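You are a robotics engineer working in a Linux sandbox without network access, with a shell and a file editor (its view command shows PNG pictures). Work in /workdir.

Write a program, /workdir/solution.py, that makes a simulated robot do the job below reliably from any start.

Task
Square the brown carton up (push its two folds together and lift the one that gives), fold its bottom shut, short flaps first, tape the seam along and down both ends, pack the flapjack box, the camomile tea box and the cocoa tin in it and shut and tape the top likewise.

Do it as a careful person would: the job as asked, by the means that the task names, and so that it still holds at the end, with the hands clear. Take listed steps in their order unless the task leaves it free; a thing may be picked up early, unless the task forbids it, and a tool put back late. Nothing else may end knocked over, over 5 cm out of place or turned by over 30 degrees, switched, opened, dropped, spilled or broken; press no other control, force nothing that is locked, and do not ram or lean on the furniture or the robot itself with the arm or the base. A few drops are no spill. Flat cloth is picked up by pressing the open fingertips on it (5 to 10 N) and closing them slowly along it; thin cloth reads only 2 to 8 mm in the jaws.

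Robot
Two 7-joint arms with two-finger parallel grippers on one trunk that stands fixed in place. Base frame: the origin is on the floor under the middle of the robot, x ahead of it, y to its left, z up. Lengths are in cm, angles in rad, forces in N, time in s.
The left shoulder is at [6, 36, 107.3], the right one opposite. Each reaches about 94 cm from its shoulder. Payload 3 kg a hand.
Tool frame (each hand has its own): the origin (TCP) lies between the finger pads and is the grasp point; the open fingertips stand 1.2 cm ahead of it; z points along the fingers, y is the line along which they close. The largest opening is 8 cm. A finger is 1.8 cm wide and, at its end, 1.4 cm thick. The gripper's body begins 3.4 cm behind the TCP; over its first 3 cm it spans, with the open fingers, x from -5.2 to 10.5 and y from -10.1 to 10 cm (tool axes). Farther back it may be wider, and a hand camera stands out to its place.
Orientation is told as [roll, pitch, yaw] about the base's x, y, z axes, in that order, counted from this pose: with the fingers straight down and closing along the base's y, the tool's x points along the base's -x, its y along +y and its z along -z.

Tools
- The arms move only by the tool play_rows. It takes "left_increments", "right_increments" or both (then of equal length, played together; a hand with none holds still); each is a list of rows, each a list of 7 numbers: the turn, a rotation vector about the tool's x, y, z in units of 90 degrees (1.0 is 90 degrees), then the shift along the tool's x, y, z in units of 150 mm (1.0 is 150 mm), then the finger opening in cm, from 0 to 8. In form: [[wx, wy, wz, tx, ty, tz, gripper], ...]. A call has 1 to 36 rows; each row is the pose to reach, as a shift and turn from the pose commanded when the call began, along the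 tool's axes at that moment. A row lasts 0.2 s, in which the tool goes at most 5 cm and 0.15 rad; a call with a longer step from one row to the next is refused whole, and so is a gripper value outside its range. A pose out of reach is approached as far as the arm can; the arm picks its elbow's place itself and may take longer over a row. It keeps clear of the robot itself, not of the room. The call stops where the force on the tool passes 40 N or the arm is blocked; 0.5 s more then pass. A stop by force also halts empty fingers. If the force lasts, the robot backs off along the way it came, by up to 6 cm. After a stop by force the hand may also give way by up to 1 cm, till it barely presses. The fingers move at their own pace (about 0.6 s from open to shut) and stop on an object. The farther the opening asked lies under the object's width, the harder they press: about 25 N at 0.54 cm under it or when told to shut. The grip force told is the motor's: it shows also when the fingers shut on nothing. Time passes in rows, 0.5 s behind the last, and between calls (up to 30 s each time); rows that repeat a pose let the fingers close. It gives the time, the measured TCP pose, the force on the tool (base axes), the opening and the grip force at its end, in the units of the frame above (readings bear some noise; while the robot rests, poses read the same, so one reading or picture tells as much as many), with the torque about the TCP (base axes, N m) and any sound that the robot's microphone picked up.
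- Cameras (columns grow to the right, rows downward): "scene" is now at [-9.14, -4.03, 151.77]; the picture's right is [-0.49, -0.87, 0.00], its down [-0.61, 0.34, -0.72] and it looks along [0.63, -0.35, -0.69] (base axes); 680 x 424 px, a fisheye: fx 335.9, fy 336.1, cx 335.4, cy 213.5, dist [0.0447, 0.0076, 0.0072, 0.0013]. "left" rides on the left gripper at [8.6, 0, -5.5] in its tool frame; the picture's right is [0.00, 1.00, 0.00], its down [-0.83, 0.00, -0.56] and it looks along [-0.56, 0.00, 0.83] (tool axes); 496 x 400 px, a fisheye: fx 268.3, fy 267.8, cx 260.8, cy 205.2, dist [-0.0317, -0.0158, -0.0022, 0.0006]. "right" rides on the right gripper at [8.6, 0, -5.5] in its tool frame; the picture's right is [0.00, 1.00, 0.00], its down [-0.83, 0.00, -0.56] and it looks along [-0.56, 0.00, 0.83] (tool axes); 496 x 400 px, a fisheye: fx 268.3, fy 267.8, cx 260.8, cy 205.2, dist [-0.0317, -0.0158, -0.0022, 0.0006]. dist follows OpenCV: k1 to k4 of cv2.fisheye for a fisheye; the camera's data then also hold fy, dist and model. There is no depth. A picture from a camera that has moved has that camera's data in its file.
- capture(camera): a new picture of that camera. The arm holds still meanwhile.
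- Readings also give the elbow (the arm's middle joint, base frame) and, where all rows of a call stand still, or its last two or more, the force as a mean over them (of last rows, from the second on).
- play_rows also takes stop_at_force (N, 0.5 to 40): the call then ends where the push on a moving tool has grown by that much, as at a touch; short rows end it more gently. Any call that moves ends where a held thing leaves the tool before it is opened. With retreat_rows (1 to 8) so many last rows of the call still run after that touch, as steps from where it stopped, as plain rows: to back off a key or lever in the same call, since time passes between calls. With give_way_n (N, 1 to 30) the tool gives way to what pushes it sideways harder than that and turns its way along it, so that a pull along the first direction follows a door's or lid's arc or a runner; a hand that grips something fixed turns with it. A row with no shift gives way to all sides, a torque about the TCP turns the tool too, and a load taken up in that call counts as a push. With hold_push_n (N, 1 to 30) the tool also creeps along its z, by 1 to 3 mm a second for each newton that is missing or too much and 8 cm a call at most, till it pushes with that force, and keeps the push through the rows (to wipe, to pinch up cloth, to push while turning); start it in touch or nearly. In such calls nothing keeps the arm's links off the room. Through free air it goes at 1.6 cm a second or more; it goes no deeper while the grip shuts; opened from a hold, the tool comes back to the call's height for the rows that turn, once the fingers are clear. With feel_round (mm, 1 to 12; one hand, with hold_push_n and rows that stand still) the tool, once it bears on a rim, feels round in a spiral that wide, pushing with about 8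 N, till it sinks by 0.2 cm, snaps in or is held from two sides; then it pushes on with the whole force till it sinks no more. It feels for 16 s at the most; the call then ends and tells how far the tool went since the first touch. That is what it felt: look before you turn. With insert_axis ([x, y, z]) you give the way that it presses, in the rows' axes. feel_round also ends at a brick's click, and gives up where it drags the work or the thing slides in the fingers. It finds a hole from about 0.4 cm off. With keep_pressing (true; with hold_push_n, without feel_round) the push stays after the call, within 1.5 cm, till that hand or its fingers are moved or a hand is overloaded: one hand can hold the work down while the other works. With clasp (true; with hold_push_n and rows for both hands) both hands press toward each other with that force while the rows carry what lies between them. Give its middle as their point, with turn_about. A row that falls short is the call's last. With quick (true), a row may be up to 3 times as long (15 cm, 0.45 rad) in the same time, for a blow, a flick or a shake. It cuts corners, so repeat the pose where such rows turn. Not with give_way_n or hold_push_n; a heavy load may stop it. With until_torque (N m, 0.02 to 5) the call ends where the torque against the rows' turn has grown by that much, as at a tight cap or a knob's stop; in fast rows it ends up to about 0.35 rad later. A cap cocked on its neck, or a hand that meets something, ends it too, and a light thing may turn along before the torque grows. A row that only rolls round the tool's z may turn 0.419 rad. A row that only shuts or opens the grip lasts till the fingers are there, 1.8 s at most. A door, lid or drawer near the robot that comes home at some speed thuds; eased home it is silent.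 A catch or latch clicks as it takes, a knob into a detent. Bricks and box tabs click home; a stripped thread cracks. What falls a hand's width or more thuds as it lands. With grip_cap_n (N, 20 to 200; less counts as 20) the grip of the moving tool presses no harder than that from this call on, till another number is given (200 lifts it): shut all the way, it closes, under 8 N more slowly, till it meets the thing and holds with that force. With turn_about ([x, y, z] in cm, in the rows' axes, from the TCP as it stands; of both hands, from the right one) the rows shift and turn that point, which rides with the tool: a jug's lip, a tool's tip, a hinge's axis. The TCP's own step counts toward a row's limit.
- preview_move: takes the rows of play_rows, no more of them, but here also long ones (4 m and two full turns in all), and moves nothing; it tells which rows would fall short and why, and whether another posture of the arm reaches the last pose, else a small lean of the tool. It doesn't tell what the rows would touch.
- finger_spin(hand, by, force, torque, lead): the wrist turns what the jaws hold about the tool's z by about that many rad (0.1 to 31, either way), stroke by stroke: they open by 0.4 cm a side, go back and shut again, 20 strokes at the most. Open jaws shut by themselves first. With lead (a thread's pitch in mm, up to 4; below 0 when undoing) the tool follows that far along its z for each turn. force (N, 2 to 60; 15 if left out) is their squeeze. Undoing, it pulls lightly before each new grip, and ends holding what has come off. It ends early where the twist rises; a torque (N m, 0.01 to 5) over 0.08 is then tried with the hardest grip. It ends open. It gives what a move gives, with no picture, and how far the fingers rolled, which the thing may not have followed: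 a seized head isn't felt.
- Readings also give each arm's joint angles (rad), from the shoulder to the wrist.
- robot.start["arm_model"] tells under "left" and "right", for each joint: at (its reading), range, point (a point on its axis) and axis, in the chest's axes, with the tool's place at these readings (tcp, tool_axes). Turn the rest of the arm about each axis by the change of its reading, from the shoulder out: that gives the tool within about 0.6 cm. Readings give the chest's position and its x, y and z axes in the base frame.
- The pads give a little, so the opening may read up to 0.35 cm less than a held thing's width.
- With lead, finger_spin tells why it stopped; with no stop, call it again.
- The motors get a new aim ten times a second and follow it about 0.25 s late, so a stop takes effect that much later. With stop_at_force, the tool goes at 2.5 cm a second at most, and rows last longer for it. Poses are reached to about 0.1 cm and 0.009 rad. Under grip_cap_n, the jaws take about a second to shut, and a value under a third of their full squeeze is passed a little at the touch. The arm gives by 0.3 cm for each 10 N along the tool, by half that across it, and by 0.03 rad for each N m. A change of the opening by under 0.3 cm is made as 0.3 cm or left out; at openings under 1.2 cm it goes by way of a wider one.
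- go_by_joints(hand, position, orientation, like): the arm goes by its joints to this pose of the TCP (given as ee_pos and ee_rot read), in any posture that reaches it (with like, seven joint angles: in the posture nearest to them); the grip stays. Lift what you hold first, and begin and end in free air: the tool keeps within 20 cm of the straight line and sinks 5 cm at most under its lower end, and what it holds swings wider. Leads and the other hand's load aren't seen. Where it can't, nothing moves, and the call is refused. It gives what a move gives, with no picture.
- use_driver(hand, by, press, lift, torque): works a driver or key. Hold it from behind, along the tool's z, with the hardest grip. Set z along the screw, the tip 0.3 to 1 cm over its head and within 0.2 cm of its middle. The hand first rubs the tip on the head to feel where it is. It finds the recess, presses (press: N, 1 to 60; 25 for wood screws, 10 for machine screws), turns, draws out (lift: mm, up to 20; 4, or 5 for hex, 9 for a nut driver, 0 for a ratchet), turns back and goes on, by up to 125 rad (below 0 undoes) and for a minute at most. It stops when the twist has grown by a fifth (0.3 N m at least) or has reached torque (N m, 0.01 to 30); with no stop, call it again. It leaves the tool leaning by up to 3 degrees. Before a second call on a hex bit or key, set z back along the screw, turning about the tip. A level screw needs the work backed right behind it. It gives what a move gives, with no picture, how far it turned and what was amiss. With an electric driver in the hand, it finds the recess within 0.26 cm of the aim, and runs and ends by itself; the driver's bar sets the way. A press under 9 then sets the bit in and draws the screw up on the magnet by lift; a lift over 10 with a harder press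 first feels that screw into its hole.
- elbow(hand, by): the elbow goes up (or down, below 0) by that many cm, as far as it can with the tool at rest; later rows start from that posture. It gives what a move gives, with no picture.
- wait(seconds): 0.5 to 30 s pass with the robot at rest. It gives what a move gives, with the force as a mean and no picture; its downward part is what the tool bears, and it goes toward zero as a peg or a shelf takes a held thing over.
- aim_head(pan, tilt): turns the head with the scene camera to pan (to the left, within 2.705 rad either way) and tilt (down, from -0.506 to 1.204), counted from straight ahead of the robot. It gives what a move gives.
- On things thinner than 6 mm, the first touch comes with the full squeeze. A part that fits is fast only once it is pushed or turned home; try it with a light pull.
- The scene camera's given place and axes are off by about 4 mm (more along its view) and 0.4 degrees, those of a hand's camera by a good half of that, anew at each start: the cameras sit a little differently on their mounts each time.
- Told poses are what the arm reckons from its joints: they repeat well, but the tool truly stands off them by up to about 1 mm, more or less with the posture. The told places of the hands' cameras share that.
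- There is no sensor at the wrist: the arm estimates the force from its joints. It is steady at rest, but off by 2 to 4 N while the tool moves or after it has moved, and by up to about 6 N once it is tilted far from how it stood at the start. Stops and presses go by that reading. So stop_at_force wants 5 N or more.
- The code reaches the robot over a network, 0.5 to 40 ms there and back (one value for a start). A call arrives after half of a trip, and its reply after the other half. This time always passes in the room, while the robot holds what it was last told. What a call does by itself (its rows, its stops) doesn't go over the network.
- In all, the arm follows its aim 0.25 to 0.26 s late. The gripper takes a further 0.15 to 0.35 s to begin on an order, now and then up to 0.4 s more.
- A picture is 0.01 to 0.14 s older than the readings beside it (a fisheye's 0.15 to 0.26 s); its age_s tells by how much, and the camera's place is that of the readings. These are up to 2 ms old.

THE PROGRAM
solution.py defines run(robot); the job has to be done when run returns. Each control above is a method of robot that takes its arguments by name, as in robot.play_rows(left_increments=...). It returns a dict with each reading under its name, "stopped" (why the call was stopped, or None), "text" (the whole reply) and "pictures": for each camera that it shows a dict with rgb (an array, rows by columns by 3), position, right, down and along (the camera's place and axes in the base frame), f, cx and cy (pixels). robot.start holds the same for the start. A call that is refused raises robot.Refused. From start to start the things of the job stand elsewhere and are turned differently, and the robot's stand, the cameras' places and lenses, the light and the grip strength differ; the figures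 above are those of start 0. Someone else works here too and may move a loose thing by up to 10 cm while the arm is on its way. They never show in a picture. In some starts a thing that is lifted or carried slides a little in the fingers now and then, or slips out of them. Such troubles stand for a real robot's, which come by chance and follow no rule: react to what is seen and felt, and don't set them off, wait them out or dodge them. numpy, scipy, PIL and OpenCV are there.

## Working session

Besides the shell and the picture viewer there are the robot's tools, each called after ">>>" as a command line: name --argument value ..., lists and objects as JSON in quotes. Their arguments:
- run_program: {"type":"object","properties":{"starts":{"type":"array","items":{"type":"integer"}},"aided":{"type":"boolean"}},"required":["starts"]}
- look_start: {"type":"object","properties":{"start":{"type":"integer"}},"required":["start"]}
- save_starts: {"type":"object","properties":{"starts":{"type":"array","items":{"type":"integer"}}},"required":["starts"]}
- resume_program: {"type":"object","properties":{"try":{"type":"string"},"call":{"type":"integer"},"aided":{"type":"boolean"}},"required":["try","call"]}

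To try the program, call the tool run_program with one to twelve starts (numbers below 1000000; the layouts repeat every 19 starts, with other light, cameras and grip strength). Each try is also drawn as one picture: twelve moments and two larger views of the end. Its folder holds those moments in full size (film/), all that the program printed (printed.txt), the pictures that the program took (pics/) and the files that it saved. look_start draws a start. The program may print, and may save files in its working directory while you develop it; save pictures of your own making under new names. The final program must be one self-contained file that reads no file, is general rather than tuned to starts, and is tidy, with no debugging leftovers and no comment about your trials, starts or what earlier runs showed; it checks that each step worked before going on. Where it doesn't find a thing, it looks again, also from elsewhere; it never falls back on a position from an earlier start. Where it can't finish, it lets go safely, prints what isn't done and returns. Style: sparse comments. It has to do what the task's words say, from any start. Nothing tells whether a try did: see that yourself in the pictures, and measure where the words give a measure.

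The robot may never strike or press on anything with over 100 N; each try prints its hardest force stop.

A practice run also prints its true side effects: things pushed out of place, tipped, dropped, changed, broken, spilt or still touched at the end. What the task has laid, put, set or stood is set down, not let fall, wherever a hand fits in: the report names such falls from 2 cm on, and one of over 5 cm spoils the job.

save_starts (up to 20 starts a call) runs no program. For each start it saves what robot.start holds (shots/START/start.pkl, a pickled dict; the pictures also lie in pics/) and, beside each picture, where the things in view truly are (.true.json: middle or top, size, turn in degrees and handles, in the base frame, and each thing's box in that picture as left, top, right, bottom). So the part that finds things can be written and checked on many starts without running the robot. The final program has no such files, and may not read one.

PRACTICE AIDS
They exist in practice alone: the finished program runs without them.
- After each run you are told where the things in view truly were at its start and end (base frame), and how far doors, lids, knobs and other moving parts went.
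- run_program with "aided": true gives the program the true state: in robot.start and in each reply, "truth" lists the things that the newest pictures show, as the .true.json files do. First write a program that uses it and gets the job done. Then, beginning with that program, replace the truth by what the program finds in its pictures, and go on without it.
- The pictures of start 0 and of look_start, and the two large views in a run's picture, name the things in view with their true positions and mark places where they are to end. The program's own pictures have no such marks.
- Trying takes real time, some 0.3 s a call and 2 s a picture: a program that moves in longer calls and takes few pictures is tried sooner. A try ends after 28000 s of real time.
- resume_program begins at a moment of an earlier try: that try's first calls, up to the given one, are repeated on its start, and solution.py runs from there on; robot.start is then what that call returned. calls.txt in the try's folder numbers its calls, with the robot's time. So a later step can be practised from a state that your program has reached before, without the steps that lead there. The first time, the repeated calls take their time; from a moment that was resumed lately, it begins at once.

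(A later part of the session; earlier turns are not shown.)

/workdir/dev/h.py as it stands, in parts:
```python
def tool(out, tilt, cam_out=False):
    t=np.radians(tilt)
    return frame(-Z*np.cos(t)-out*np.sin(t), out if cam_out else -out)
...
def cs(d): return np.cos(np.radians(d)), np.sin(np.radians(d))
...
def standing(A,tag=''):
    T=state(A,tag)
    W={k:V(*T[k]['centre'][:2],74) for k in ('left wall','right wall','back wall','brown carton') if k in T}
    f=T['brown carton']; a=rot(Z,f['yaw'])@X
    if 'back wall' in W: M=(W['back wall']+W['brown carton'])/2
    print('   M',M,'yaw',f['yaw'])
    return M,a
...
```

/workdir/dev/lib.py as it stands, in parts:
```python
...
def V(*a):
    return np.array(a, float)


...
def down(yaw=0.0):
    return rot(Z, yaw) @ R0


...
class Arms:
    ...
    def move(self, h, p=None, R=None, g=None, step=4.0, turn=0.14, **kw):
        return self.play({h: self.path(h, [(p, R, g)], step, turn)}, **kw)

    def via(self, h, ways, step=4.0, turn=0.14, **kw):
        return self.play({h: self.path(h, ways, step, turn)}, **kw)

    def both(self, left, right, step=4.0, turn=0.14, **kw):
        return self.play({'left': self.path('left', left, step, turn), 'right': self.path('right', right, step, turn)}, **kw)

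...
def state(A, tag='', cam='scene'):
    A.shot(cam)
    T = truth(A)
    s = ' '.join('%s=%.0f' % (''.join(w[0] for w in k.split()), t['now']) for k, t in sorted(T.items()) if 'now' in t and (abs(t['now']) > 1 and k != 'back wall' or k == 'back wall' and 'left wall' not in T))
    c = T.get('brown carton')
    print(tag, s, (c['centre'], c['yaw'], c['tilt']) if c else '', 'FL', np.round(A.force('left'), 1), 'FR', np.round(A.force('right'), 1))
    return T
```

```bash
cd /workdir && cat dev/lib.py dev/h.py
```

```text
import numpy as np
import cv2
from scipy.spatial.transform import Rotation as Rot

R0 = np.diag([-1.0, 1.0, -1.0])
X, Y, Z = np.eye(3)


def V(*a):
    return np.array(a, float)


def unit(v):
    return np.asarray(v, float) / np.linalg.norm(v)


def rot(axis, deg):
    return Rot.from_rotvec(unit(axis) * np.radians(deg)).as_matrix()


def rpy_to_mat(r):
    return Rot.from_euler('xyz', r).as_matrix() @ R0


def mat_to_rpy(R):
    return Rot.from_matrix(R @ R0.T).as_euler('xyz')


def down(yaw=0.0):
    return rot(Z, yaw) @ R0


def frame(z, x):
    z = unit(z)
    x = unit(x - z * np.dot(x, z))
    return np.column_stack([x, np.cross(z, x), z])


def angle_between(Ra, Rb):
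    return np.linalg.norm(Rot.from_matrix(Ra.T @ Rb).as_rotvec())


class Arms:
    def __init__(self, robot):
        self.robot = robot
        self.last = robot.start
        self.p, self.R, self.g = {}, {}, {}
        for h in ('left', 'right'):
            self.sync(h)
            self.g[h] = 8.0 if self.last[h + '_grip_force'] < 3 and self.width(h) > 7.8 else (0.0 if self.last[h + '_grip_force'] > 5 else self.width(h))

    def pos(self, h):
        return np.array(self.last[h + '_ee_pos'], float)

    def ori(self, h):
        return rpy_to_mat(self.last[h + '_ee_rot'])

    def force(self, h):
        return np.array(self.last[h + '_contact_force'], float)

    def width(self, h):
        return self.last[h + '_width']

    def joints(self, h):
        return np.array(self.last[h + '_joint angles'], float)

    def sync(self, h):
        self.p[h], self.R[h] = self.pos(h), self.ori(h)

    def row(self, h, p, R, g):
        w = Rot.from_matrix(self.R[h].T @ R).as_rotvec() / (np.pi / 2)
        t = self.R[h].T @ (p - self.p[h]) / 15.0
        return [float(v) for v in (*w, *t, g)]

    def play(self, paths, **kw):
        n = max(len(v) for v in paths.values())
        paths = {h: list(v) + [v[-1]] * (n - len(v)) for h, v in paths.items()}
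        for i in range(0, n, 36):
            args = {h + '_increments': [self.row(h, *s) for s in v[i:i + 36]] for h, v in paths.items()}
            self.last = self.robot.play_rows(**args, **kw)
            for h, v in paths.items():
                self.p[h], self.R[h], self.g[h] = v[i:i + 36][-1]
            if self.last['stopped']:
                for h in paths:
                    self.sync(h)
                return self.last['stopped']
            for h in paths:
                if h + ' hand out of reach' in self.last['text']:
                    print('SHORT', h, np.round(self.p[h], 1), np.round(self.pos(h), 1), round(np.degrees(angle_between(self.ori(h), self.R[h]))), [l[55:] for l in self.last['text'].split('\n') if 'out of reach' in l])
                    self.sync(h)
        return None

    def path(self, h, ways, step=4.0, turn=0.14):
        p0, Ra, g0 = self.p[h], self.R[h], self.g[h]
        out = []
        for w in ways:
            p1, Rb, g1 = (list(w) + [None, None])[:3]
            p1 = p0 if p1 is None else np.array(p1, float)
            Rb = Ra if Rb is None else Rb
            g1 = g0 if g1 is None else g1
            rv = Rot.from_matrix(Ra.T @ Rb).as_rotvec()
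            n = int(max(1, np.ceil(np.linalg.norm(p1 - p0) / step), np.ceil(np.linalg.norm(rv) / turn)))
            for k in range(1, n + 1):
                out.append((p0 + (p1 - p0) * k / n, Ra @ Rot.from_rotvec(rv * k / n).as_matrix(), g1))
            p0, Ra, g0 = p1, Rb, g1
        return out

    def move(self, h, p=None, R=None, g=None, step=4.0, turn=0.14, **kw):
        return self.play({h: self.path(h, [(p, R, g)], step, turn)}, **kw)

    def via(self, h, ways, step=4.0, turn=0.14, **kw):
        return self.play({h: self.path(h, ways, step, turn)}, **kw)

    def both(self, left, right, step=4.0, turn=0.14, **kw):
        return self.play({'left': self.path('left', left, step, turn), 'right': self.path('right', right, step, turn)}, **kw)

    def grip(self, h, g, **kw):
        return self.play({h: [(self.p[h], self.R[h], g)]}, **kw)

    def jump(self, h, p, R, like=None):
        kw = {} if like is None else {'like': [float(v) for v in like]}
        self.last = self.robot.go_by_joints(hand=h, position=[float(v) for v in p], orientation=[float(v) for v in mat_to_rpy(R)], **kw)
        self.sync(h)

    def shot(self, cam):
        self.last = {**self.last, **self.robot.capture(camera=cam)}
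        return self.last['pictures'][cam]

    def say(self, tag=''):
        s = tag
        for h in ('left', 'right'):
            s += ' | %s p%s rpy%s F%s w%.2f gf%.0f' % (h[0], np.round(self.pos(h), 2).tolist(), np.round(np.degrees(self.last[h + '_ee_rot'])).tolist(), np.round(self.force(h), 1).tolist(), self.width(h), self.last[h + '_grip_force'])
        print(s, self.last['stopped'] or '')


CAM_IN_TOOL = V(8.6, 0, -5.5)
CAM_AXES = np.column_stack([V(0, 1, 0), unit(V(-0.8265, 0, -0.563)), unit(V(-0.563, 0, 0.8265))])


def look_pose(eye, target, up_hint):
    along = unit(np.array(target, float) - eye)
    dn = unit(up_hint - along * np.dot(up_hint, along))
    C = np.column_stack([np.cross(dn, along), dn, along])
    R = C @ CAM_AXES.T
    return np.array(eye, float) - R @ CAM_IN_TOOL, R


def truth(A, robot=None):
    return {t['name'].replace('brown carton ', ''): t for t in A.last.get('truth', [])}


def project(pic, P):
    d = np.asarray(P, float) - pic['position']
    x, y, z = d @ pic['right'], d @ pic['down'], d @ pic['along']
    r = np.hypot(x, y) + 1e-9
    t = np.arctan2(r, z)
    k = pic['dist']
    tc = np.minimum(t, 1.45)
    s = t * (1 + k[0] * tc ** 2 + k[1] * tc ** 4 + k[2] * tc ** 6 + k[3] * tc ** 8) / r
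    return np.stack([pic['f'] * x * s + pic['cx'], pic['fy'] * y * s + pic['cy']], -1)


def rays(pic, uv):
    uv = np.asarray(uv, float)
    x, y = (uv[..., 0] - pic['cx']) / pic['f'], (uv[..., 1] - pic['cy']) / pic['fy']
    rd = np.hypot(x, y) + 1e-9
    k, t = pic['dist'], rd
    for _ in range(8):
        t = rd / (1 + k[0] * t ** 2 + k[1] * t ** 4 + k[2] * t ** 6 + k[3] * t ** 8)
    s = np.sin(t) / rd
    return (x * s)[..., None] * pic['right'] + (y * s)[..., None] * pic['down'] + np.cos(t)[..., None] * pic['along']


def on_plane(pic, uv, point, normal=Z):
    d = rays(pic, uv)
    t = np.dot(np.asarray(point, float) - pic['position'], normal) / (d @ normal)
    return pic['position'] + d * t[..., None]


def rectify(pic, origin, a, b, size_a, size_b, res):
    i, j = np.meshgrid(np.arange(0, size_a, res), np.arange(0, size_b, res))
    uv = project(pic, origin + i[..., None] * a + j[..., None] * b).astype(np.float32)
    return cv2.remap(pic['rgb'], uv[..., 0], uv[..., 1], cv2.INTER_LINEAR)


def state(A, tag='', cam='scene'):
    A.shot(cam)
    T = truth(A)
    s = ' '.join('%s=%.0f' % (''.join(w[0] for w in k.split()), t['now']) for k, t in sorted(T.items()) if 'now' in t and (abs(t['now']) > 1 and k != 'back wall' or k == 'back wall' and 'left wall' not in T))
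    c = T.get('brown carton')
    print(tag, s, (c['centre'], c['yaw'], c['tilt']) if c else '', 'FL', np.round(A.force('left'), 1), 'FR', np.round(A.force('right'), 1))
    return T
def tool(out, tilt, cam_out=False):
    t=np.radians(tilt)
    return frame(-Z*np.cos(t)-out*np.sin(t), out if cam_out else -out)
def edge(R, out):
    s = -np.sign(R[:,0]@out)
    return R@V(0.9*s,0,1.2)
def cs(d): return np.cos(np.radians(d)), np.sin(np.radians(d))
def carry(A,p,yaw,tilt,q,yaw2):
    R=down(yaw)@rot(Y,-tilt); R2=down(yaw2)@rot(Y,-tilt)
    A.via('left',[(V(p[0],p[1],92),R,8.0),(p,)],step=3); A.grip('left',0.0)
    A.via('left',[(p+Z*10,),(V(q[0],q[1],p[2]+10),R2),(V(q[0],q[1],p[2]+0.1),)],step=3); A.grip('left',8.0)
    A.move('left',V(q[0],q[1],92))
def square(A,c,a):
    tl, zl, tr, zr = (9,74.38,15,74.87)
    RL, RR = tool(-a, tl), tool(a, tr)
    pl = c-11.3*a+Z*(zl-74)-edge(RL,-a); pr = c+26.3*a+Z*(zr-74)-edge(RR,a)
    A.both([(pl+Z*10, RL, 4.0)], [(pr+Z*10, RR, 4.0)])
    A.both([(pl+Z*1,)], [(pr+Z*1,)], step=2)
    A.both([(pl,)], [(pr,)], step=0.5)
    A.both([(pl+a*1.4,)], [(pr-a*1.4,)], step=0.3)
    hinge = c+11*a+Z*0.35
    def pose(th, pre, tL, zL, xL, tR, r, o):
        t=np.radians(th); RL=tool(-a,tL); RR=tool(a,tR)
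        return (c-11*a+a*(pre+xL)+Z*zL-edge(RL,-a), RL), (hinge+r*(a*np.cos(t)+Z*np.sin(t))+a*(o-pre)-edge(RR,a), RR)
    for p in [(6,1.1,9,.38,0,15,15,0),(13,1.0,9,.38,0,15,15,0),(20,0.9,9,.38,0,15,15,0),(30,0.7,15,.55,0,15,15,0),(45,0.5,28,.95,0.2,15,14.8,0.2),(60,0.3,40,1.3,0.3,15,14.6,0.3),(75,0.2,47,1.5,0.0,20,14.4,0.35),(85,0.1,56,2.4,0.0,20,14.2,0.35),(92,0.1,61,2.9,-0.3,20,14.1,0.35)]:
        w=pose(*p); A.both([w[0]],[w[1]],step=1.0,turn=0.06)
def carton(A,tag=''):
    t=state(A,tag)['brown carton']; return V(*t['centre'][:2],74), rot(Z,t['yaw'])@X
def pose_of(A,tag=''):
    T=state(A,tag); print('   ',{k:(t['centre'],t.get('axis')) for k,t in T.items() if 'wall' in k or k=='brown carton'})
    return T
def press_pose(M,d,half,zh,phi,R,dz,back=0,side=0):
    co,si=cs(phi); r=7.45-back
    tip=M+d*(half-r*si+0.35*co*(0.5 if phi<10 else 1))+Z*(zh-74+r*co+0.35*si-dz)+side
    low=max((-(R@V(x,0,1.2))[2],x) for x in (-0.9,0.9))[1]
    return tip-R@V(low,0,1.2),R
def standing(A,tag=''):
    T=state(A,tag)
    W={k:V(*T[k]['centre'][:2],74) for k in ('left wall','right wall','back wall','brown carton') if k in T}
    f=T['brown carton']; a=rot(Z,f['yaw'])@X
    if 'back wall' in W: M=(W['back wall']+W['brown carton'])/2
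    print('   M',M,'yaw',f['yaw'])
    return M,a
def face_pose(M,d,half,zh,phi,r,R,side=0,dz=0.0):
    # closed fingertips, y along d; contact r from the hinge at the finger edge that touches first
    co,si=cs(phi)
    P=M+d*(half-r*si+0.35*co)+Z*(zh-74+r*co+0.35*si-dz)+side
    P=P+d*1.4*np.clip((90-phi)/5,-1,1)
    low=max((-(R@V(x,0,1.2))[2],x) for x in (-0.9,0.9))[1]
    return P-R@V(low,0,1.2),R
```

```bash
cd /workdir && for f in e3 e4 e5 e6 e7 kin off tile; do echo "### $f"; cat dev/$f.py; done; ls runs; cat runs/025_start1/calls.txt | tail -5
```

```text
### e3
ROLLER = V(-18.2,-3.6,0)
def gun_pose(P, zdir, lean):
    R = frame(zdir, Z); R = rot(zdir, -lean) @ R
    return P - R @ ROLLER, R
def show(A, tag, cam='left'):
    s='%s F%s w%.2f'%(tag,np.round(A.force('right'),1),A.width('right')); A.shot(cam)
    t=truth(A).get('red tape gun')
    if t:
        Rt=A.ori('right'); p=A.pos('right')
        c=Rt.T@(V(*t['centre'])-p); h=Rt.T@(V(*t['handles'][0])-p); d=c-h
        s+=' c%s h%s pivot %.1f twist %.1f tilt %s'%(np.round(c,1),np.round(h,1),np.degrees(np.arctan2(d[2],-d[0])),np.degrees(np.arctan2(d[1],-d[0])),t['tilt'])
    print(s,[k for k in truth(A) if 'tape' in k and 'gun' not in k], [l for l in A.last['text'].split('\n') if 'sound' in l or 'hear' in l])
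def run(robot):
    A = Arms(robot)
    a=rot(Z,-87)@X; b=np.cross(Z,a)
    zd=-a; d=-b
    P=V(66.4,-11.5,76.2)-b*0.5
    pl,Rl=look_pose(V(70,14,92),P+Z*2,Z)
    A.move('left',pl,Rl)
    for lean,sg in ((10,1),):
        Q=P
        A.move('right',*gun_pose(Q+Z*2,zd,lean),step=2)
        A.move('right',*gun_pose(Q-Z*0.8,zd,lean),step=0.5); robot.wait(seconds=1.5); show(A,'down %s'%lean)
        for s in (2,4,7,10):
            A.move('right',*gun_pose(Q-Z*0.8+d*s,zd,lean),step=0.5); show(A,'s')
        A.move('right',*gun_pose(Q+Z*2+d*11,zd,lean),step=0.5); show(A,'up')
### e4
def tool(out, tilt, cam_out=False):
    t=np.radians(tilt)
    return frame(-Z*np.cos(t)-out*np.sin(t), out if cam_out else -out)
def edge(R, out):
    s = -np.sign(R[:,0]@out)
    return R@V(0.9*s,0,1.2)
def cs(d): return np.cos(np.radians(d)), np.sin(np.radians(d))
def carry(A,p,yaw,tilt,q,yaw2):
    R=down(yaw)@rot(Y,-tilt); R2=down(yaw2)@rot(Y,-tilt)
    A.via('left',[(V(p[0],p[1],92),R,8.0),(p,)],step=3); A.grip('left',0.0)
    A.via('left',[(p+Z*10,),(V(q[0],q[1],p[2]+10),R2),(V(q[0],q[1],p[2]+0.1),)],step=3); A.grip('left',8.0)
    A.move('left',V(q[0],q[1],92))
def square(A,c,a):
    tl, zl, tr, zr = (9,74.38,15,74.87)
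    RL, RR = tool(-a, tl), tool(a, tr)
    pl = c-11.3*a+Z*(zl-74)-edge(RL,-a); pr = c+26.3*a+Z*(zr-74)-edge(RR,a)
    A.both([(pl+Z*10, RL, 4.0)], [(pr+Z*10, RR, 4.0)])
    A.both([(pl+Z*1,)], [(pr+Z*1,)], step=2)
    A.both([(pl,)], [(pr,)], step=0.5)
    A.both([(pl+a*1.4,)], [(pr-a*1.4,)], step=0.3)
    hinge = c+11*a+Z*0.35
    def pose(th, pre, tL, zL, xL, tR, r, o):
        t=np.radians(th); RL=tool(-a,tL); RR=tool(a,tR)
        return (c-11*a+a*(pre+xL)+Z*zL-edge(RL,-a), RL), (hinge+r*(a*np.cos(t)+Z*np.sin(t))+a*(o-pre)-edge(RR,a), RR)
    for p in [(6,1.1,9,.38,0,15,15,0),(13,1.0,9,.38,0,15,15,0),(20,0.9,9,.38,0,15,15,0),(30,0.7,15,.55,0,15,15,0),(45,0.5,28,.95,0.2,15,14.8,0.2),(60,0.3,40,1.3,0.3,15,14.6,0.3),(75,0.2,47,1.5,0.0,20,14.4,0.35),(85,0.1,56,2.4,0.0,20,14.2,0.35),(92,0.1,61,2.9,-0.3,20,14.1,0.35)]:
        w=pose(*p); A.both([w[0]],[w[1]],step=1.0,turn=0.06)
def carton(A,tag=''):
    t=state(A,tag)['brown carton']; return V(*t['centre'][:2],74), rot(Z,t['yaw'])@X
def run(robot):
    A = Arms(robot)
    robot.aim_head(pan=-0.15, tilt=0.72)
    carry(A,V(60.6,16.3,78),0,0,(56,37),0)
    carry(A,V(71.8,6.3,77),-28,0,(71,37),0)
    carry(A,V(86.4,13.5,77.5)-rot(Z,28)@X*1.5,28,25,(85,37),0)
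    c = V(66.6,-15.1,74); a = rot(Z,-87)@X
    m = c+7.5*a
    A.both([(V(55,25,105),down(0))], [(m+Z*10, down(3), 8.0)])
    A.move('right', m+Z*3)
    A.move('right', m+Z*2.15, step=0.3)
    A.move('right', V(66,-17.5,76.15), down(0), step=1.5)
    A.move('right', V(60,-45,100))
    c,a=carton(A,'flat'); b=np.cross(Z,a)
    square(A,c,a)
    A.move('left', A.p['left']-a*3+Z*5); c,a=carton(A,'left off'); b=np.cross(Z,a)
    yaw=np.degrees(np.arctan2(b[1],b[0]))
    p=c-7*a+Z*(15.35+1.2)
    A.via('left',[(c-20*a+Z*22,),(p+Z*4-a*5,down(yaw),6.0),(p+Z*1,)]); 
    A.move('left',p-Z*0.6,step=0.4); state(A,'pressed')
    A.move('right',A.p['right']+Z*3+a*3,step=1); state(A,'right off')
    h = c+10.65*a-5.2*b+Z*8
    def fp(phi, r, yaw):
        co,si=cs(phi); d = -b*co-a*si; n = a*co-b*si
        z = -a*cs(yaw)[0]+b*cs(yaw)[1]
        return h+d*r+n*(0.35+1.4*abs(np.sin(np.radians(phi-yaw))))-z*1.2, frame(z, Z), 0.0
    p,R,g = fp(-15,5.5,0)
    A.via('right',[(c+25*a+Z*22,),(p+Z*12+a*4, R, 0.0),(p,)]); state(A,'ready')
    for phi,r,yaw in [(10,5.5,0),(30,5.5,5),(50,5.5,10),(70,5,18),(90,4.5,25),(100,4,33),(108,3.8,40)]:
        A.move('right', *fp(phi,r,yaw), step=1.0); state(A,phi)
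    A.move('left',A.p['left']+Z*3,step=0.5); state(A,'left off')
    for phi,r,yaw in [(100,4,33),(90,4.5,25),(70,5,18),(50,5.5,10),(20,5.5,5)]:
        A.move('right', *fp(phi,r,yaw), step=1.0); state(A,phi)
### e5
def run(robot):
    A = Arms(robot)
    A.move('left',V(55,25,108),down(0),8.0)
    c,a=carton(A); b=np.cross(Z,a)
    C0=np.column_stack([a,b,Z]); m0=c+Z*7.7
    loc=V(8.8,-11.5,7.85); Rl=frame(V(-1,1,0),V(-1,-1,0))
    p,R=m0+C0@loc,C0@Rl
    A.via('right',[(A.p['right']+a*6-b*3,),(p-R[:,2]*6,R,3.0)])
    A.move('right',p,step=1); A.say('in'); A.grip('right',0.0); A.say('pinched'); state(A)
    C1=np.column_stack([-Y,-Z,X]); m1=V(66,-10,87.05)
    rv=Rot.from_matrix(C1@C0.T).as_rotvec()
    ways=[(p+Z*4,)]
    for t in np.linspace(0,1,7)[1:]:
        C=Rot.from_rotvec(rv*t).as_matrix()@C0; m=m0+(m1-m0)*t+Z*(3+6*np.sin(np.pi*t))
        ways.append((m+C@loc,C@Rl))
    A.via('right',ways,step=2,turn=0.08); A.say('hang'); pose_of(A)
    A.move('right',m1+C1@loc,step=0.5); A.say('down'); pose_of(A)
    A.grip('right',3.0); pose_of(A,'open')
    A.move('right',A.p['right']-A.R['right'][:,2]*6)
    A.move('right',V(55,-40,112),down(0)); pose_of(A,'clear')
### e6
def run(robot):
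    A = Arms(robot)
    M0=V(66.15,-10.3,74); M=V(62,-3,74)
    p=V(58.5,-9.8,98.9)
    A.via('right',[(p+Z*6,down(-90),3.0),(p,)],step=3); A.grip('right',0.0)
    A.via('right',[(M0+(M-M0)*t+rot(Z,65*t)@(p-M0)+Z*0.3,down(-90+65*t)) for t in np.linspace(0,1,7)]+[(M+rot(Z,65)@(p-M0),)],step=2,turn=0.1)
    A.grip('right',3.0); A.via('right',[(A.p['right']+Z*6,),(V(55,-40,112),)]); M,s=standing(A,'turned')
    yaw=np.degrees(np.arctan2(s[1],s[0]))
    R=down(yaw-90)@rot(Y,10); print(R@X)
    A.via('left',[(press_pose(M,-s,11,92.3,0,R,-4)[0],R,0.0),press_pose(M,-s,11,92.3,0,R,-0.5)])
    for phi,dz,back in [(0,0.4,0),(8,0.5,0),(16,0.5,0),(25,0.4,0),(40,0.3,0),(60,0.2,0.3),(80,0.2,0.8),(92,0.2,1)]:
        A.move('left',*press_pose(M,-s,11,92.3,phi,R,dz,back),step=0.5); state(A,phi)
    for phi in (85,75,60,45,30):
        A.move('left',*press_pose(M,-s,11,92.3,phi,R,0,1),step=0.5); state(A,phi)
    A.move('left',A.p['left']+Z*6); standing(A)
### e7
def run(robot):
    A = Arms(robot)
    M,s=standing(A); t=np.cross(Z,s); M=M-s*0.0
    yaw=np.degrees(np.arctan2(s[1],s[0]))
    R=down(yaw-90)@rot(Y,23)
    for d in (-s,s):
        f=lambda phi,r,dz=0: face_pose(M,d,11,92.3,phi,r,R,t*0.7,dz)
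        A.via('left',[(f(35,6.5)[0]+Z*4,R,0.0),f(35,6.5)])
        for phi,r,dz in [(60,6,0),(80,5,0.1),(95,4,0.2),(110,3.3,0.3),(122,3,0.4)]:
            A.move('left',*f(phi,r,dz),step=0.7); state(A,phi)
        robot.wait(seconds=3)
        for phi,r in [(100,4),(80,5),(60,6),(40,6.5)]:
            A.move('left',*f(phi,r),step=1); state(A,phi)
        A.move('left',A.p['left']+Z*4)
    standing(A); robot.wait(seconds=10); state(A,'later')
### kin
import pickle, sys
sys.path.insert(0,'/workdir/dev')
from lib import *
S=pickle.load(open('/workdir/shots/1/start.pkl','rb'))
M=S['arm_model']; CH=V(0,0,107.3)
def rv(a,t):
    K=np.array([[0,-a[2],a[1]],[a[2],0,-a[0]],[-a[1],a[0],0]])
    return np.eye(3)+np.sin(t)*K+(1-np.cos(t))*K@K
class Kin:
    def __init__(s,h):
        m=M[h]; s.h=h
        s.at=np.array(m['at']); s.rng=np.array(m['range']); s.pt=np.array(m['point'])+CH
        s.ax=np.array([unit(a) for a in m['axis']]); s.tcp=np.array(m['tcp'])+CH
        s.R=Rot.from_matrix(np.array(m['tool_axes']).T).as_matrix()
    def fk(s,q,full=False):
        R=np.eye(3); t=np.zeros(3); P=[];Ax=[]
        for i in range(7):
            P.append(R@s.pt[i]+t); Ax.append(R@s.ax[i])
            Ri=rv(s.ax[i],q[i]-s.at[i]); t=R@(s.pt[i]-Ri@s.pt[i])+t; R=R@Ri
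        p=R@s.tcp+t; Rt=R@s.R
        return (p,Rt,np.array(P),np.array(Ax)) if full else (p,Rt)
    def ik(s,p,R,q0,pull=None,it=80,margin=0.08):
        q=np.array(q0,float); lo,hi=s.rng[:,0]+margin,s.rng[:,1]-margin
        for k in range(it):
            pp,RR,P,Ax=s.fk(q,True)
            e=np.r_[(p-pp)/30,Rot.from_matrix(R@RR.T).as_rotvec()]
            J=np.vstack([np.cross(Ax,pp-P).T/30,Ax.T])
            Ji=J.T@np.linalg.inv(J@J.T+1e-3*np.eye(6))
            dq=Ji@e
            if k<it-10:
                u=(2*q-lo-hi)/(hi-lo); g=-0.25*u**7
                if pull is not None: g=g+0.1*(pull-q)
                dq+=(np.eye(7)-Ji@J)@g
            n=np.abs(dq).max()
            if n>0.3: dq*=0.3/n
            q=np.clip(q+dq,lo,hi)
        pp,RR=s.fk(q)
        return q,np.linalg.norm(p-pp),np.degrees(angle_between(R,RR))
    def margin(s,q): return np.minimum(q-s.rng[:,0],s.rng[:,1]-q)
    def sols(s,p,R,n=24,seed=0):
        rg=np.random.default_rng(seed); out=[]
        for i in range(n):
            q0=s.at if i==0 else rg.uniform(s.rng[:,0],s.rng[:,1])*0.7+0.3*s.rng.mean(1)
            q,e,a=s.ik(p,R,q0)
            if e<0.1 and a<0.5 and all(np.abs(q-o).max()>0.5 for o in out): out.append(q)
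        return out
    def show(s,q,tag=''):
        p,R,P,_=s.fk(q,True)
        print(tag,s.h[0],'q',np.round(q,2),'m%.2f@%d'%(s.margin(q).min(),s.margin(q).argmin()+1),'elbow',np.round(P[3]),'wrist',np.round(P[4]))
K={h:Kin(h) for h in ('left','right')}
def track(h,poses,q0=None,verbose=True,names=None):
    k=K[h]
    if q0 is None:
        S_=k.sols(*poses[0]); 
        if not S_: print(h,'no start'); return
        q0=min(S_,key=lambda q:np.abs(q-k.at)[:3].sum())
    q=q0
    for i,(p,R) in enumerate(poses):
        q,e,a=k.ik(p,R,q)
        if verbose: k.show(q,'%s %s'%(names[i] if names else i,'' if e<0.1 and a<0.5 else 'FAIL %.1f %.0f'%(e,a)))
    return q
### off
import json, sys, glob
sys.path.insert(0, '/workdir/dev')
from lib import *
from PIL import Image, ImageDraw
def load(f):
    f=f.replace('.png','')
    d=json.load(open(f+'.json'))
    for k in ('position','right','down','along','dist'): d[k]=np.array(d[k],float)
    d['rgb']=np.array(Image.open(f+'.png').convert('RGB'))
    return d
def grid(im, a0, b0, res, step=1, lab=2):
    im=Image.fromarray(im); D=ImageDraw.Draw(im,'RGBA')
    for k in range(int(np.ceil(a0)), int(a0+im.width*res)+1):
        if k%step==0:
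            D.line([((k-a0)/res,0),((k-a0)/res,im.height)],fill=(0,255,255,110 if k%5==0 else 40))
            if k%lab==0: D.text(((k-a0)/res+2,0),str(k),fill=(255,255,0))
    for k in range(int(np.ceil(b0)), int(b0+im.height*res)+1):
        if k%step==0:
            D.line([(0,(k-b0)/res),(im.width,(k-b0)/res)],fill=(0,255,255,110 if k%5==0 else 40))
            if k%lab==0: D.text((0,(k-b0)/res+1),str(k),fill=(255,255,0))
    return np.array(im)
def save(im,f='/tmp/a.png'): Image.fromarray(im).save(f)
### tile
import sys
from PIL import Image, ImageDraw
# usage: tile.py out cols scale files...
out, cols, sc = sys.argv[1], int(sys.argv[2]), float(sys.argv[3])
ims=[]
for f in sys.argv[4:]:
    crop=None
    if '@' in f:
        f,c=f.split('@'); crop=tuple(int(v) for v in c.split(','))
    im=Image.open(f).convert('RGB')
    if crop: im=im.crop(crop)
    im=im.resize((int(im.width*sc),int(im.height*sc)),Image.LANCZOS)
    ImageDraw.Draw(im).text((3,3),f.split('/')[-1],fill=(255,255,0))
    ims.append(im)
w=max(i.width for i in ims); h=max(i.height for i in ims)
M=Image.new('RGB',(w*cols,h*((len(ims)+cols-1)//cols)))
for i,im in enumerate(ims): M.paste(im,((i%cols)*w,(i//cols)*h))
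M.save(out)
002_start0
003_start0
004_start0
005_start0
006_start0
007_start0
008_start0
008_start1
008_start2
008_start3
008_start4
008_start5
008_start6
008_start7
008_start8
008_start9
009_start1
010_start1
011_start1
012_start1
013_start1
014_start1
015_start1
016_start1
017_start1
018_start1
019_start1
020_start1
021_start1
022_start1
023_start1
024_start1
025_start1
159 173.7 s capture
160 174.6 s play_rows
161 174.6 s capture
162 185.2 s wait
163 185.2 s capture
```

View /workdir/start0/pics/000_scene.png

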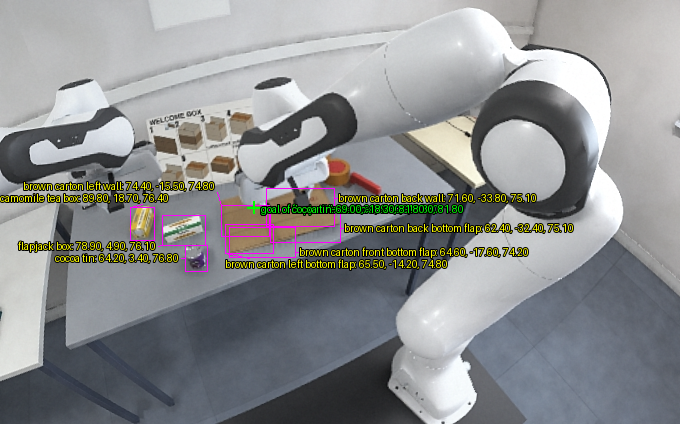

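```bash
cd /workdir && ls runs/025_start1 runs/025_start1/film runs/008_start1/pics; cat shots/1/pics/000_scene.true.json 2>/dev/null | head -80; ls shots/1 shots/1/*
```

```text
runs/008_start1/pics:
000_left.json
000_left.png
000_right.json
000_right.png
000_scene.json
000_scene.png
004_left.json
004_left.png
005_right.json
005_right.png
008_scene.json
008_scene.png

runs/025_start1:
calls.txt
film
film.png
pics
printed.txt
solution.py

runs/025_start1/film:
00_105s.png
01_127s.png
02_141s.png
03_145s.png
04_148s.png
05_155s.png
06_157s.png
07_164s.png
08_166s.png
09_172s.png
10_175s.png
11_185s.png
{"time_s": 0.0, "things": [{"name": "brown carton", "centre": [66.6, -15.1, 74.2], "size": [22.0, 11.1, 0.4], "yaw": -87.0, "tilt": 0, "foot_top_z": [74.0, 74.3]}, {"name": "flapjack box", "centre": [71.8, 6.3, 76.1], "size": [13.0, 4.6, 4.2], "yaw": 152.0, "tilt": 0, "foot_top_z": [74.0, 78.2], "box": [193, 214, 223, 254]}, {"name": "brown carton inside", "top": [61.7, -15.3, 81.8], "size": [20.8, 13.8], "yaw": -87.0}, {"name": "camomile tea box", "centre": [86.4, 13.5, 76.4], "size": [11.0, 5.2, 4.8], "yaw": -152.0, "tilt": 0, "foot_top_z": [74.0, 78.8], "box": [167, 195, 198, 226]}, {"name": "cocoa tin", "centre": [60.6, 16.3, 76.8], "size": [5.4, 5.4, 5.6], "yaw": 78.0, "tilt": 0, "foot_top_z": [74.0, 79.6], "box": [169, 254, 193, 281]}, {"name": "brown carton back bottom flap", "centre": [58.1, -30.5, 75.1], "handles": [[55.3, -34.3, 75.1]], "moves": "turns", "axis": [0.06, -1.0, 0.0], "pivot": [61.9, -30.3, 75.1], "now": 0.0, "shut_open": [90.0, 0.0], "box": [295, 211, 367, 249]}, {"name": "brown carton back wall", "centre": [67.5, -30.0, 75.1], "moves": "turns", "axis": [-1.0, -0.06, 0.0], "pivot": [68.1, -41.0, 74.9], "now": 178.0, "shut_open": [90.0, 0.0], "box":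 [280, 191, 355, 233]}, {"name": "brown carton front bottom flap", "centre": [57.3, -15.6, 74.2], "handles": [[54.1, -12.2, 74.2]], "moves": "turns", "axis": [-0.06, 1.0, 0.0], "pivot": [61.1, -15.4, 74.2], "now": 0.0, "shut_open": [90.0, 0.0], "box": [257, 234, 323, 270]}, {"name": "brown carton back top flap", "centre": [76.8, -29.5, 75.1], "handles": [[79.8, -29.3, 75.1]], "moves": "turns", "axis": [-0.06, 1.0, 0.0], "pivot": [73.0, -29.7, 75.1], "now": 0.0, "shut_open": [90.0, 0.0], "box": [274, 179, 338, 211]}, {"name": "brown carton left bottom flap", "centre": [57.5, -12.0, 74.8], "handles": [[54.6, -14.6, 74.9]], "moves": "turns", "axis": [0.06, -1.0, 0.03], "pivot": [61.3, -11.8, 74.8], "now": 0.0, "shut_open": [90.0, 0.0], "box": [249, 233, 301, 268]}, {"name": "brown carton left wall", "centre": [66.4, -11.5, 74.8], "moves": "turns", "axis": [-1.0, -0.06, 0.0], "pivot": [66.9, -19.0, 74.9], "now": 2.0, "shut_open": [90.0, 0.0], "box": [239, 212, 294, 251]}, {"name": "brown carton front top flap", "centre": [76.0, -14.5, 74.2], "handles": [[79.0, -14.4, 74.2]], "moves": "turns", "axis": [0.06, -1.0, 0.0], "pivot": [72.2, -14.7, 74.2], "now": 0.0, "shut_open": [90.0, 0.0]}, {"name": "brown carton left top flap", "centre": [75.4, -11.0, 74.8], "handles": [[78.4, -10.9, 74.8]], "moves": "turns", "axis": [-0.06, 1.0, -0.03], "pivot": [71.6, -11.3, 74.8], "now": 0.0, "shut_open": [90.0, 0.0], "box": [235, 199, 280, 227]}, {"name": "red tape gun", "centre": [81.9, -57.9, 76.9], "size": [30.7, 12.5, 5.8], "yaw": 28.0, "tilt": 0, "foot_top_z": [74.0, 79.8], "handles": [[74.4, -63.8, 76.9]], "box": [346, 141, 409, 180]}]}shots/1/start.pkl

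shots/1:
pics
start.pkl

shots/1/pics:
000_left.json
000_left.png
000_left.true.json
000_right.json
000_right.png
000_right.true.json
000_scene.json
000_scene.png
000_scene.true.json
```

```bash
cd /workdir && python3 -c "
from PIL import Image
import glob
for f in sorted(glob.glob('runs/025_start1/film/*'))[:2]: print(Image.open(f).size)
" && python3 dev/tile.py /tmp/a.png 2 1.0 runs/025_start1/film/03_145s.png runs/025_start1/film/11_185s.png; ls runs/025_start1/pics | head -50
```

```text
(640, 400)
(640, 400)
145_scene.json
145_scene.png
148_scene.json
148_scene.png
150_scene.json
150_scene.png
152_scene.json
152_scene.png
154_scene.json
154_scene.png
156_scene.json
156_scene.png
159_scene.json
159_scene.png
161_scene.json
161_scene.png
163_scene.json
163_scene.png
165_scene.json
165_scene.png
169_scene.json
169_scene.png
171_scene.json
171_scene.png
173_scene.json
173_scene.png
175_scene.json
175_scene.png
177_scene.json
177_scene.png
180_scene.json
180_scene.png
182_scene.json
182_scene.png
184_scene.json
184_scene.png
186_scene.json
186_scene.png
188_scene.json
188_scene.png
191_scene.json
191_scene.png
```

View /tmp/a.png

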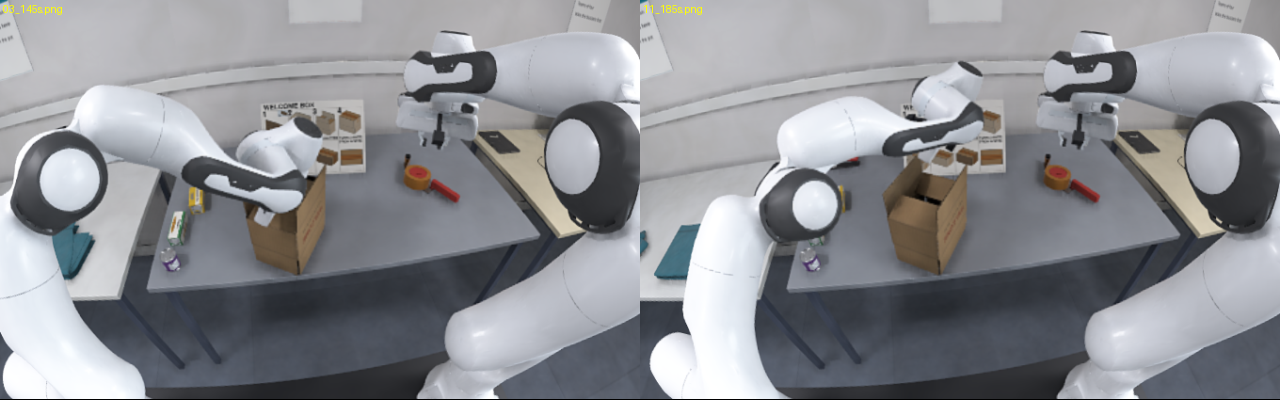

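```bash
cd /workdir && cat dev/e2.py; cat runs/017_start1/solution.py | sed -n '/^ROLLER/,$p' | head -40; sed -n '/^def run/,$p' runs/016_start1/solution.py; tail -12 runs/025_start1/printed.txt
cat > dev/e8.py <<'E'
def lean_pose(M,d,phi,r,lean,zh=92.65,half=7.5,side=0,dz=0):
    # closed fingertips on a long flap's outer face; hand leans outward, camera outward
    co,si=cs(phi); R=tool(d,lean,True)
    P=M+d*(half-r*si+0.35*co)+Z*(zh-74+r*co+0.35*si-dz)+side
    n=d*co+Z*si
    x=min((n@(R@V(x,0,1.2)),x) for x in (-0.9,0.9))[1]
    return P-R@V(x,0,1.2),R
def run(robot):
    A = Arms(robot)
    M,s=standing(A); t=np.cross(Z,s)
    yaw=np.degrees(np.arctan2(s[1],s[0]))
    R=down(yaw-90)
    p=M+t*3.2+Z*(92.3+0.35+1.2-74)
    A.via('left',[(V(*A.p['left'][:2],106),),(V(p[0],p[1],106),R,8.0),(p+Z*4,)])
    for dz in (2.5,1.5,0.8,0,-0.3):
        A.move('left',p+Z*dz,step=0.5); state(A,dz)
    q,Rr=lean_pose(M,-t,-12,6.5,45)
    A.via('right',[(q-t*8+Z*6,Rr,0.0),(q,)])
    for phi in (5,20,35,45):
        A.move('right',*lean_pose(M,-t,phi,6.5,45),step=1); state(A,phi)
    A.move('left',p+Z*2,step=0.5); state(A,'left up')
    A.move('left',p+Z*12); state(A,'left up')
    for phi in (60,75,88):
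        A.move('right',*lean_pose(M,-t,phi,6.0,45),step=1); state(A,phi)
    q,Rl=lean_pose(M,t,-12,6.5,45)
    A.via('left',[(q+t*6+Z*8,Rl,0.0),(q,)])
    for phi in (5,20,40,60,75,88):
        A.move('left',*lean_pose(M,t,phi,6.5 if phi<50 else 5.5,45),step=1); state(A,phi)
    A.both([(A.p['left']+t*4+Z*10,)],[(A.p['right']-t*4+Z*10,)],step=1); standing(A,'free')
E
cat dev/lib.py dev/h.py dev/e8.py > solution.py
```

```text
import json
def run(robot):
    A = Arms(robot)
    robot.aim_head(pan=-0.2, tilt=0.72)
    A.both([(V(58, 12, 113), down())], [(V(58,-42,113), down())])
    A.last = robot.wait(seconds=0.5)
    T = {}
    for c in ('left','right'):
        A.shot(c); T.update(truth(A))
    A.both([(V(45, 50, 113), down())], [(V(40,-65,113), down())])
    A.shot('scene'); T.update(truth(A))
    json.dump(T, open('truth.json','w'))
ROLLER = V(-18.5,-3.6,0)
def gun_pose(P, zdir, lean):
    R = frame(zdir, Z); R = rot(zdir, -lean) @ R
    return P - R @ ROLLER, R
def show(A, tag, cam='left'):
    s='%s F%s w%.2f'%(tag,np.round(A.force('right'),1),A.width('right')); A.shot(cam)
    t=truth(A).get('red tape gun')
    if t:
        Rt=A.ori('right'); p=A.pos('right')
        c=Rt.T@(V(*t['centre'])-p); h=Rt.T@(V(*t['handles'][0])-p); d=c-h
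        s+=' c%s h%s pivot %.1f twist %.1f tilt %s'%(np.round(c,1),np.round(h,1),np.degrees(np.arctan2(d[2],-d[0])),np.degrees(np.arctan2(d[1],-d[0])),t['tilt'])
    print(s,[k for k in truth(A) if 'tape' in k and 'gun' not in k], [l for l in A.last['text'].split('\n') if 'sound' in l or 'hear' in l])
def run(robot):
    A = Arms(robot)
    robot.aim_head(pan=-0.5, tilt=0.7)
    yaw=28; u=rot(Z,yaw)@X; v=np.cross(Z,u)
    g=V(81.9,-57.9,76.9)-4.1*u-1.5*v
    pl,Rl=look_pose(V(74,-6,92),V(67,-31,79),Z)
    A.both([(V(60,10,105),),(pl,Rl)],[(g+Z*12,down(yaw),6.0)])
    A.move('right',g,step=2)
    A.grip('right',0.0); show(A,'gripped')
    A.move('right',g+Z*4,step=1); show(A,'lift')
    robot.wait(seconds=3); show(A,'wait')
    A.move('right',g+Z*22,step=2); show(A,'high')
    zd=unit(X+Y); d=unit(Y-X)
    P=V(71,-36,76.4)
    p,R=gun_pose(P+Z*6,zd,15)
    A.move('right',p,R,step=2,turn=0.1); show(A,'above')
    A.move('right',*gun_pose(P+Z*1,zd,15),step=1); show(A,'near')
    for k in (0,-0.6,-1.0):
        A.move('right',*gun_pose(P+Z*k,zd,15),step=0.3); show(A,'k%s'%k)
def run(robot):
    A = Arms(robot)
    robot.aim_head(pan=-0.3, tilt=0.75)
    yaw=28; u=rot(Z,yaw)@X; v=np.cross(Z,u)
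    g=V(81.9,-57.9,76.9)-4.4*u-1.5*v
    pl,Rl=look_pose(V(74,-6,92),V(67,-31,79),Z)
    A.both([(V(60,10,105),),(pl,Rl)],[(g+Z*12,down(yaw),6.0)])
    A.move('right',g,step=2)
    A.grip('right',0.0); A.say('gripped')
    A.move('right',g+Z*22,step=2)
    zd=unit(X+Y); d=unit(Y-X)
    P=V(71,-36,76.4)
    p,R=gun_pose(P+Z*6,zd,15)
    print(R@X)
    A.move('right',p,R,step=2,turn=0.1); show(A,'above'); A.shot('scene'); A.shot('right')
    A.move('right',*gun_pose(P+Z*1,zd,15),step=1); robot.wait(seconds=1); show(A,'near')
    for k in (0.3,0,-0.3,-0.6):
        A.move('right',*gun_pose(P+Z*k,zd,15),step=0.3); show(A,'k%s'%k)
    for s in (1,2,4,6,9,12):
        A.move('right',*gun_pose(P-Z*0.6+d*s,zd,15),step=0.5); print(A.last['text'][-200:] if s==4 else ''); show(A,'s%s'%s)
    print([ (k,t) for k,t in truth(A).items() if 'tape' in k])
    A.move('right',*gun_pose(P+Z*3+d*14,zd,15),step=0.5); show(A,'up'); A.shot('scene')
60 bbf=-1 fbf=-1 lbf=88 lw=87 rbf=62 rw=87 ([57.8, -9.4, 87.1], -31.0, 90) FL [ 0.2 -1.1  0.5] FR [ 0.2  1.7 -0.9]
80 bbf=-1 fbf=-1 lbf=88 lw=87 rbf=80 rw=87 ([58.2, -9.6, 87.2], -31.0, 90) FL [0.4 1.1 3.1] FR [ 0.   1.3 -0.5]
95 bbf=-1 fbf=-1 lbf=66 lw=87 rbf=92 rw=87 ([56.5, -8.9, 87.1], -31.0, 90) FL [ 0.6 -0.5  5.4] FR [ 0.1  1.7 -0.6]
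110 bbf=-1 fbf=-1 lbf=66 lw=87 rbf=104 rw=87 ([57.1, -9.3, 87.4], -30.0, 90) FL [-0.9  0.5  8.3] FR [ 0.1  1.6 -0.1]
122 bbf=-1 fbf=-1 lbf=66 lw=87 rbf=113 rw=87 ([57.3, -9.4, 87.5], -30.0, 90) FL [-1.8  1.5  6.6] FR [ 0.1  1.6 -0.1]
100 bbf=-1 fbf=-1 lbf=66 lw=87 rbf=114 rw=87 ([57.1, -9.2, 87.1], -30.0, 90) FL [ 1.  -0.1 -0.4] FR [ 0.   1.8 -0.2]
80 bbf=-1 fbf=-1 lbf=66 lw=87 rbf=114 rw=87 ([57.1, -9.2, 87.1], -30.0, 90) FL [-0.1  0.3 -0.5] FR [-0.2  1.4 -0.7]
60 bbf=-1 fbf=-1 lbf=66 lw=87 rbf=114 rw=87 ([57.1, -9.2, 87.1], -30.0, 90) FL [-0.9  0.3  0.1] FR [-0.3  1.5 -0.6]
40 bbf=-1 fbf=-1 lbf=66 lw=87 rbf=114 rw=87 ([57.1, -9.2, 87.1], -30.0, 90) FL [-1.   0.4 -2.4] FR [-0.2  1.2 -0.5]
 bbf=-1 fbf=-1 lbf=66 lw=87 rbf=114 rw=87 ([57.1, -9.2, 87.1], -30.0, 90) FL [ 0.5  1.3 -0.7] FR [-0.5  1.1  0.2]
   M [61.2  -2.75 74.  ] yaw -30.0
later bbf=-1 fbf=-1 lbf=66 lw=87 rbf=114 rw=87 ([57.1, -9.2, 87.1], -30.0, 90) FL [ 0.5  1.3 -0.7] FR [-0.5  1.1  0.2]
```

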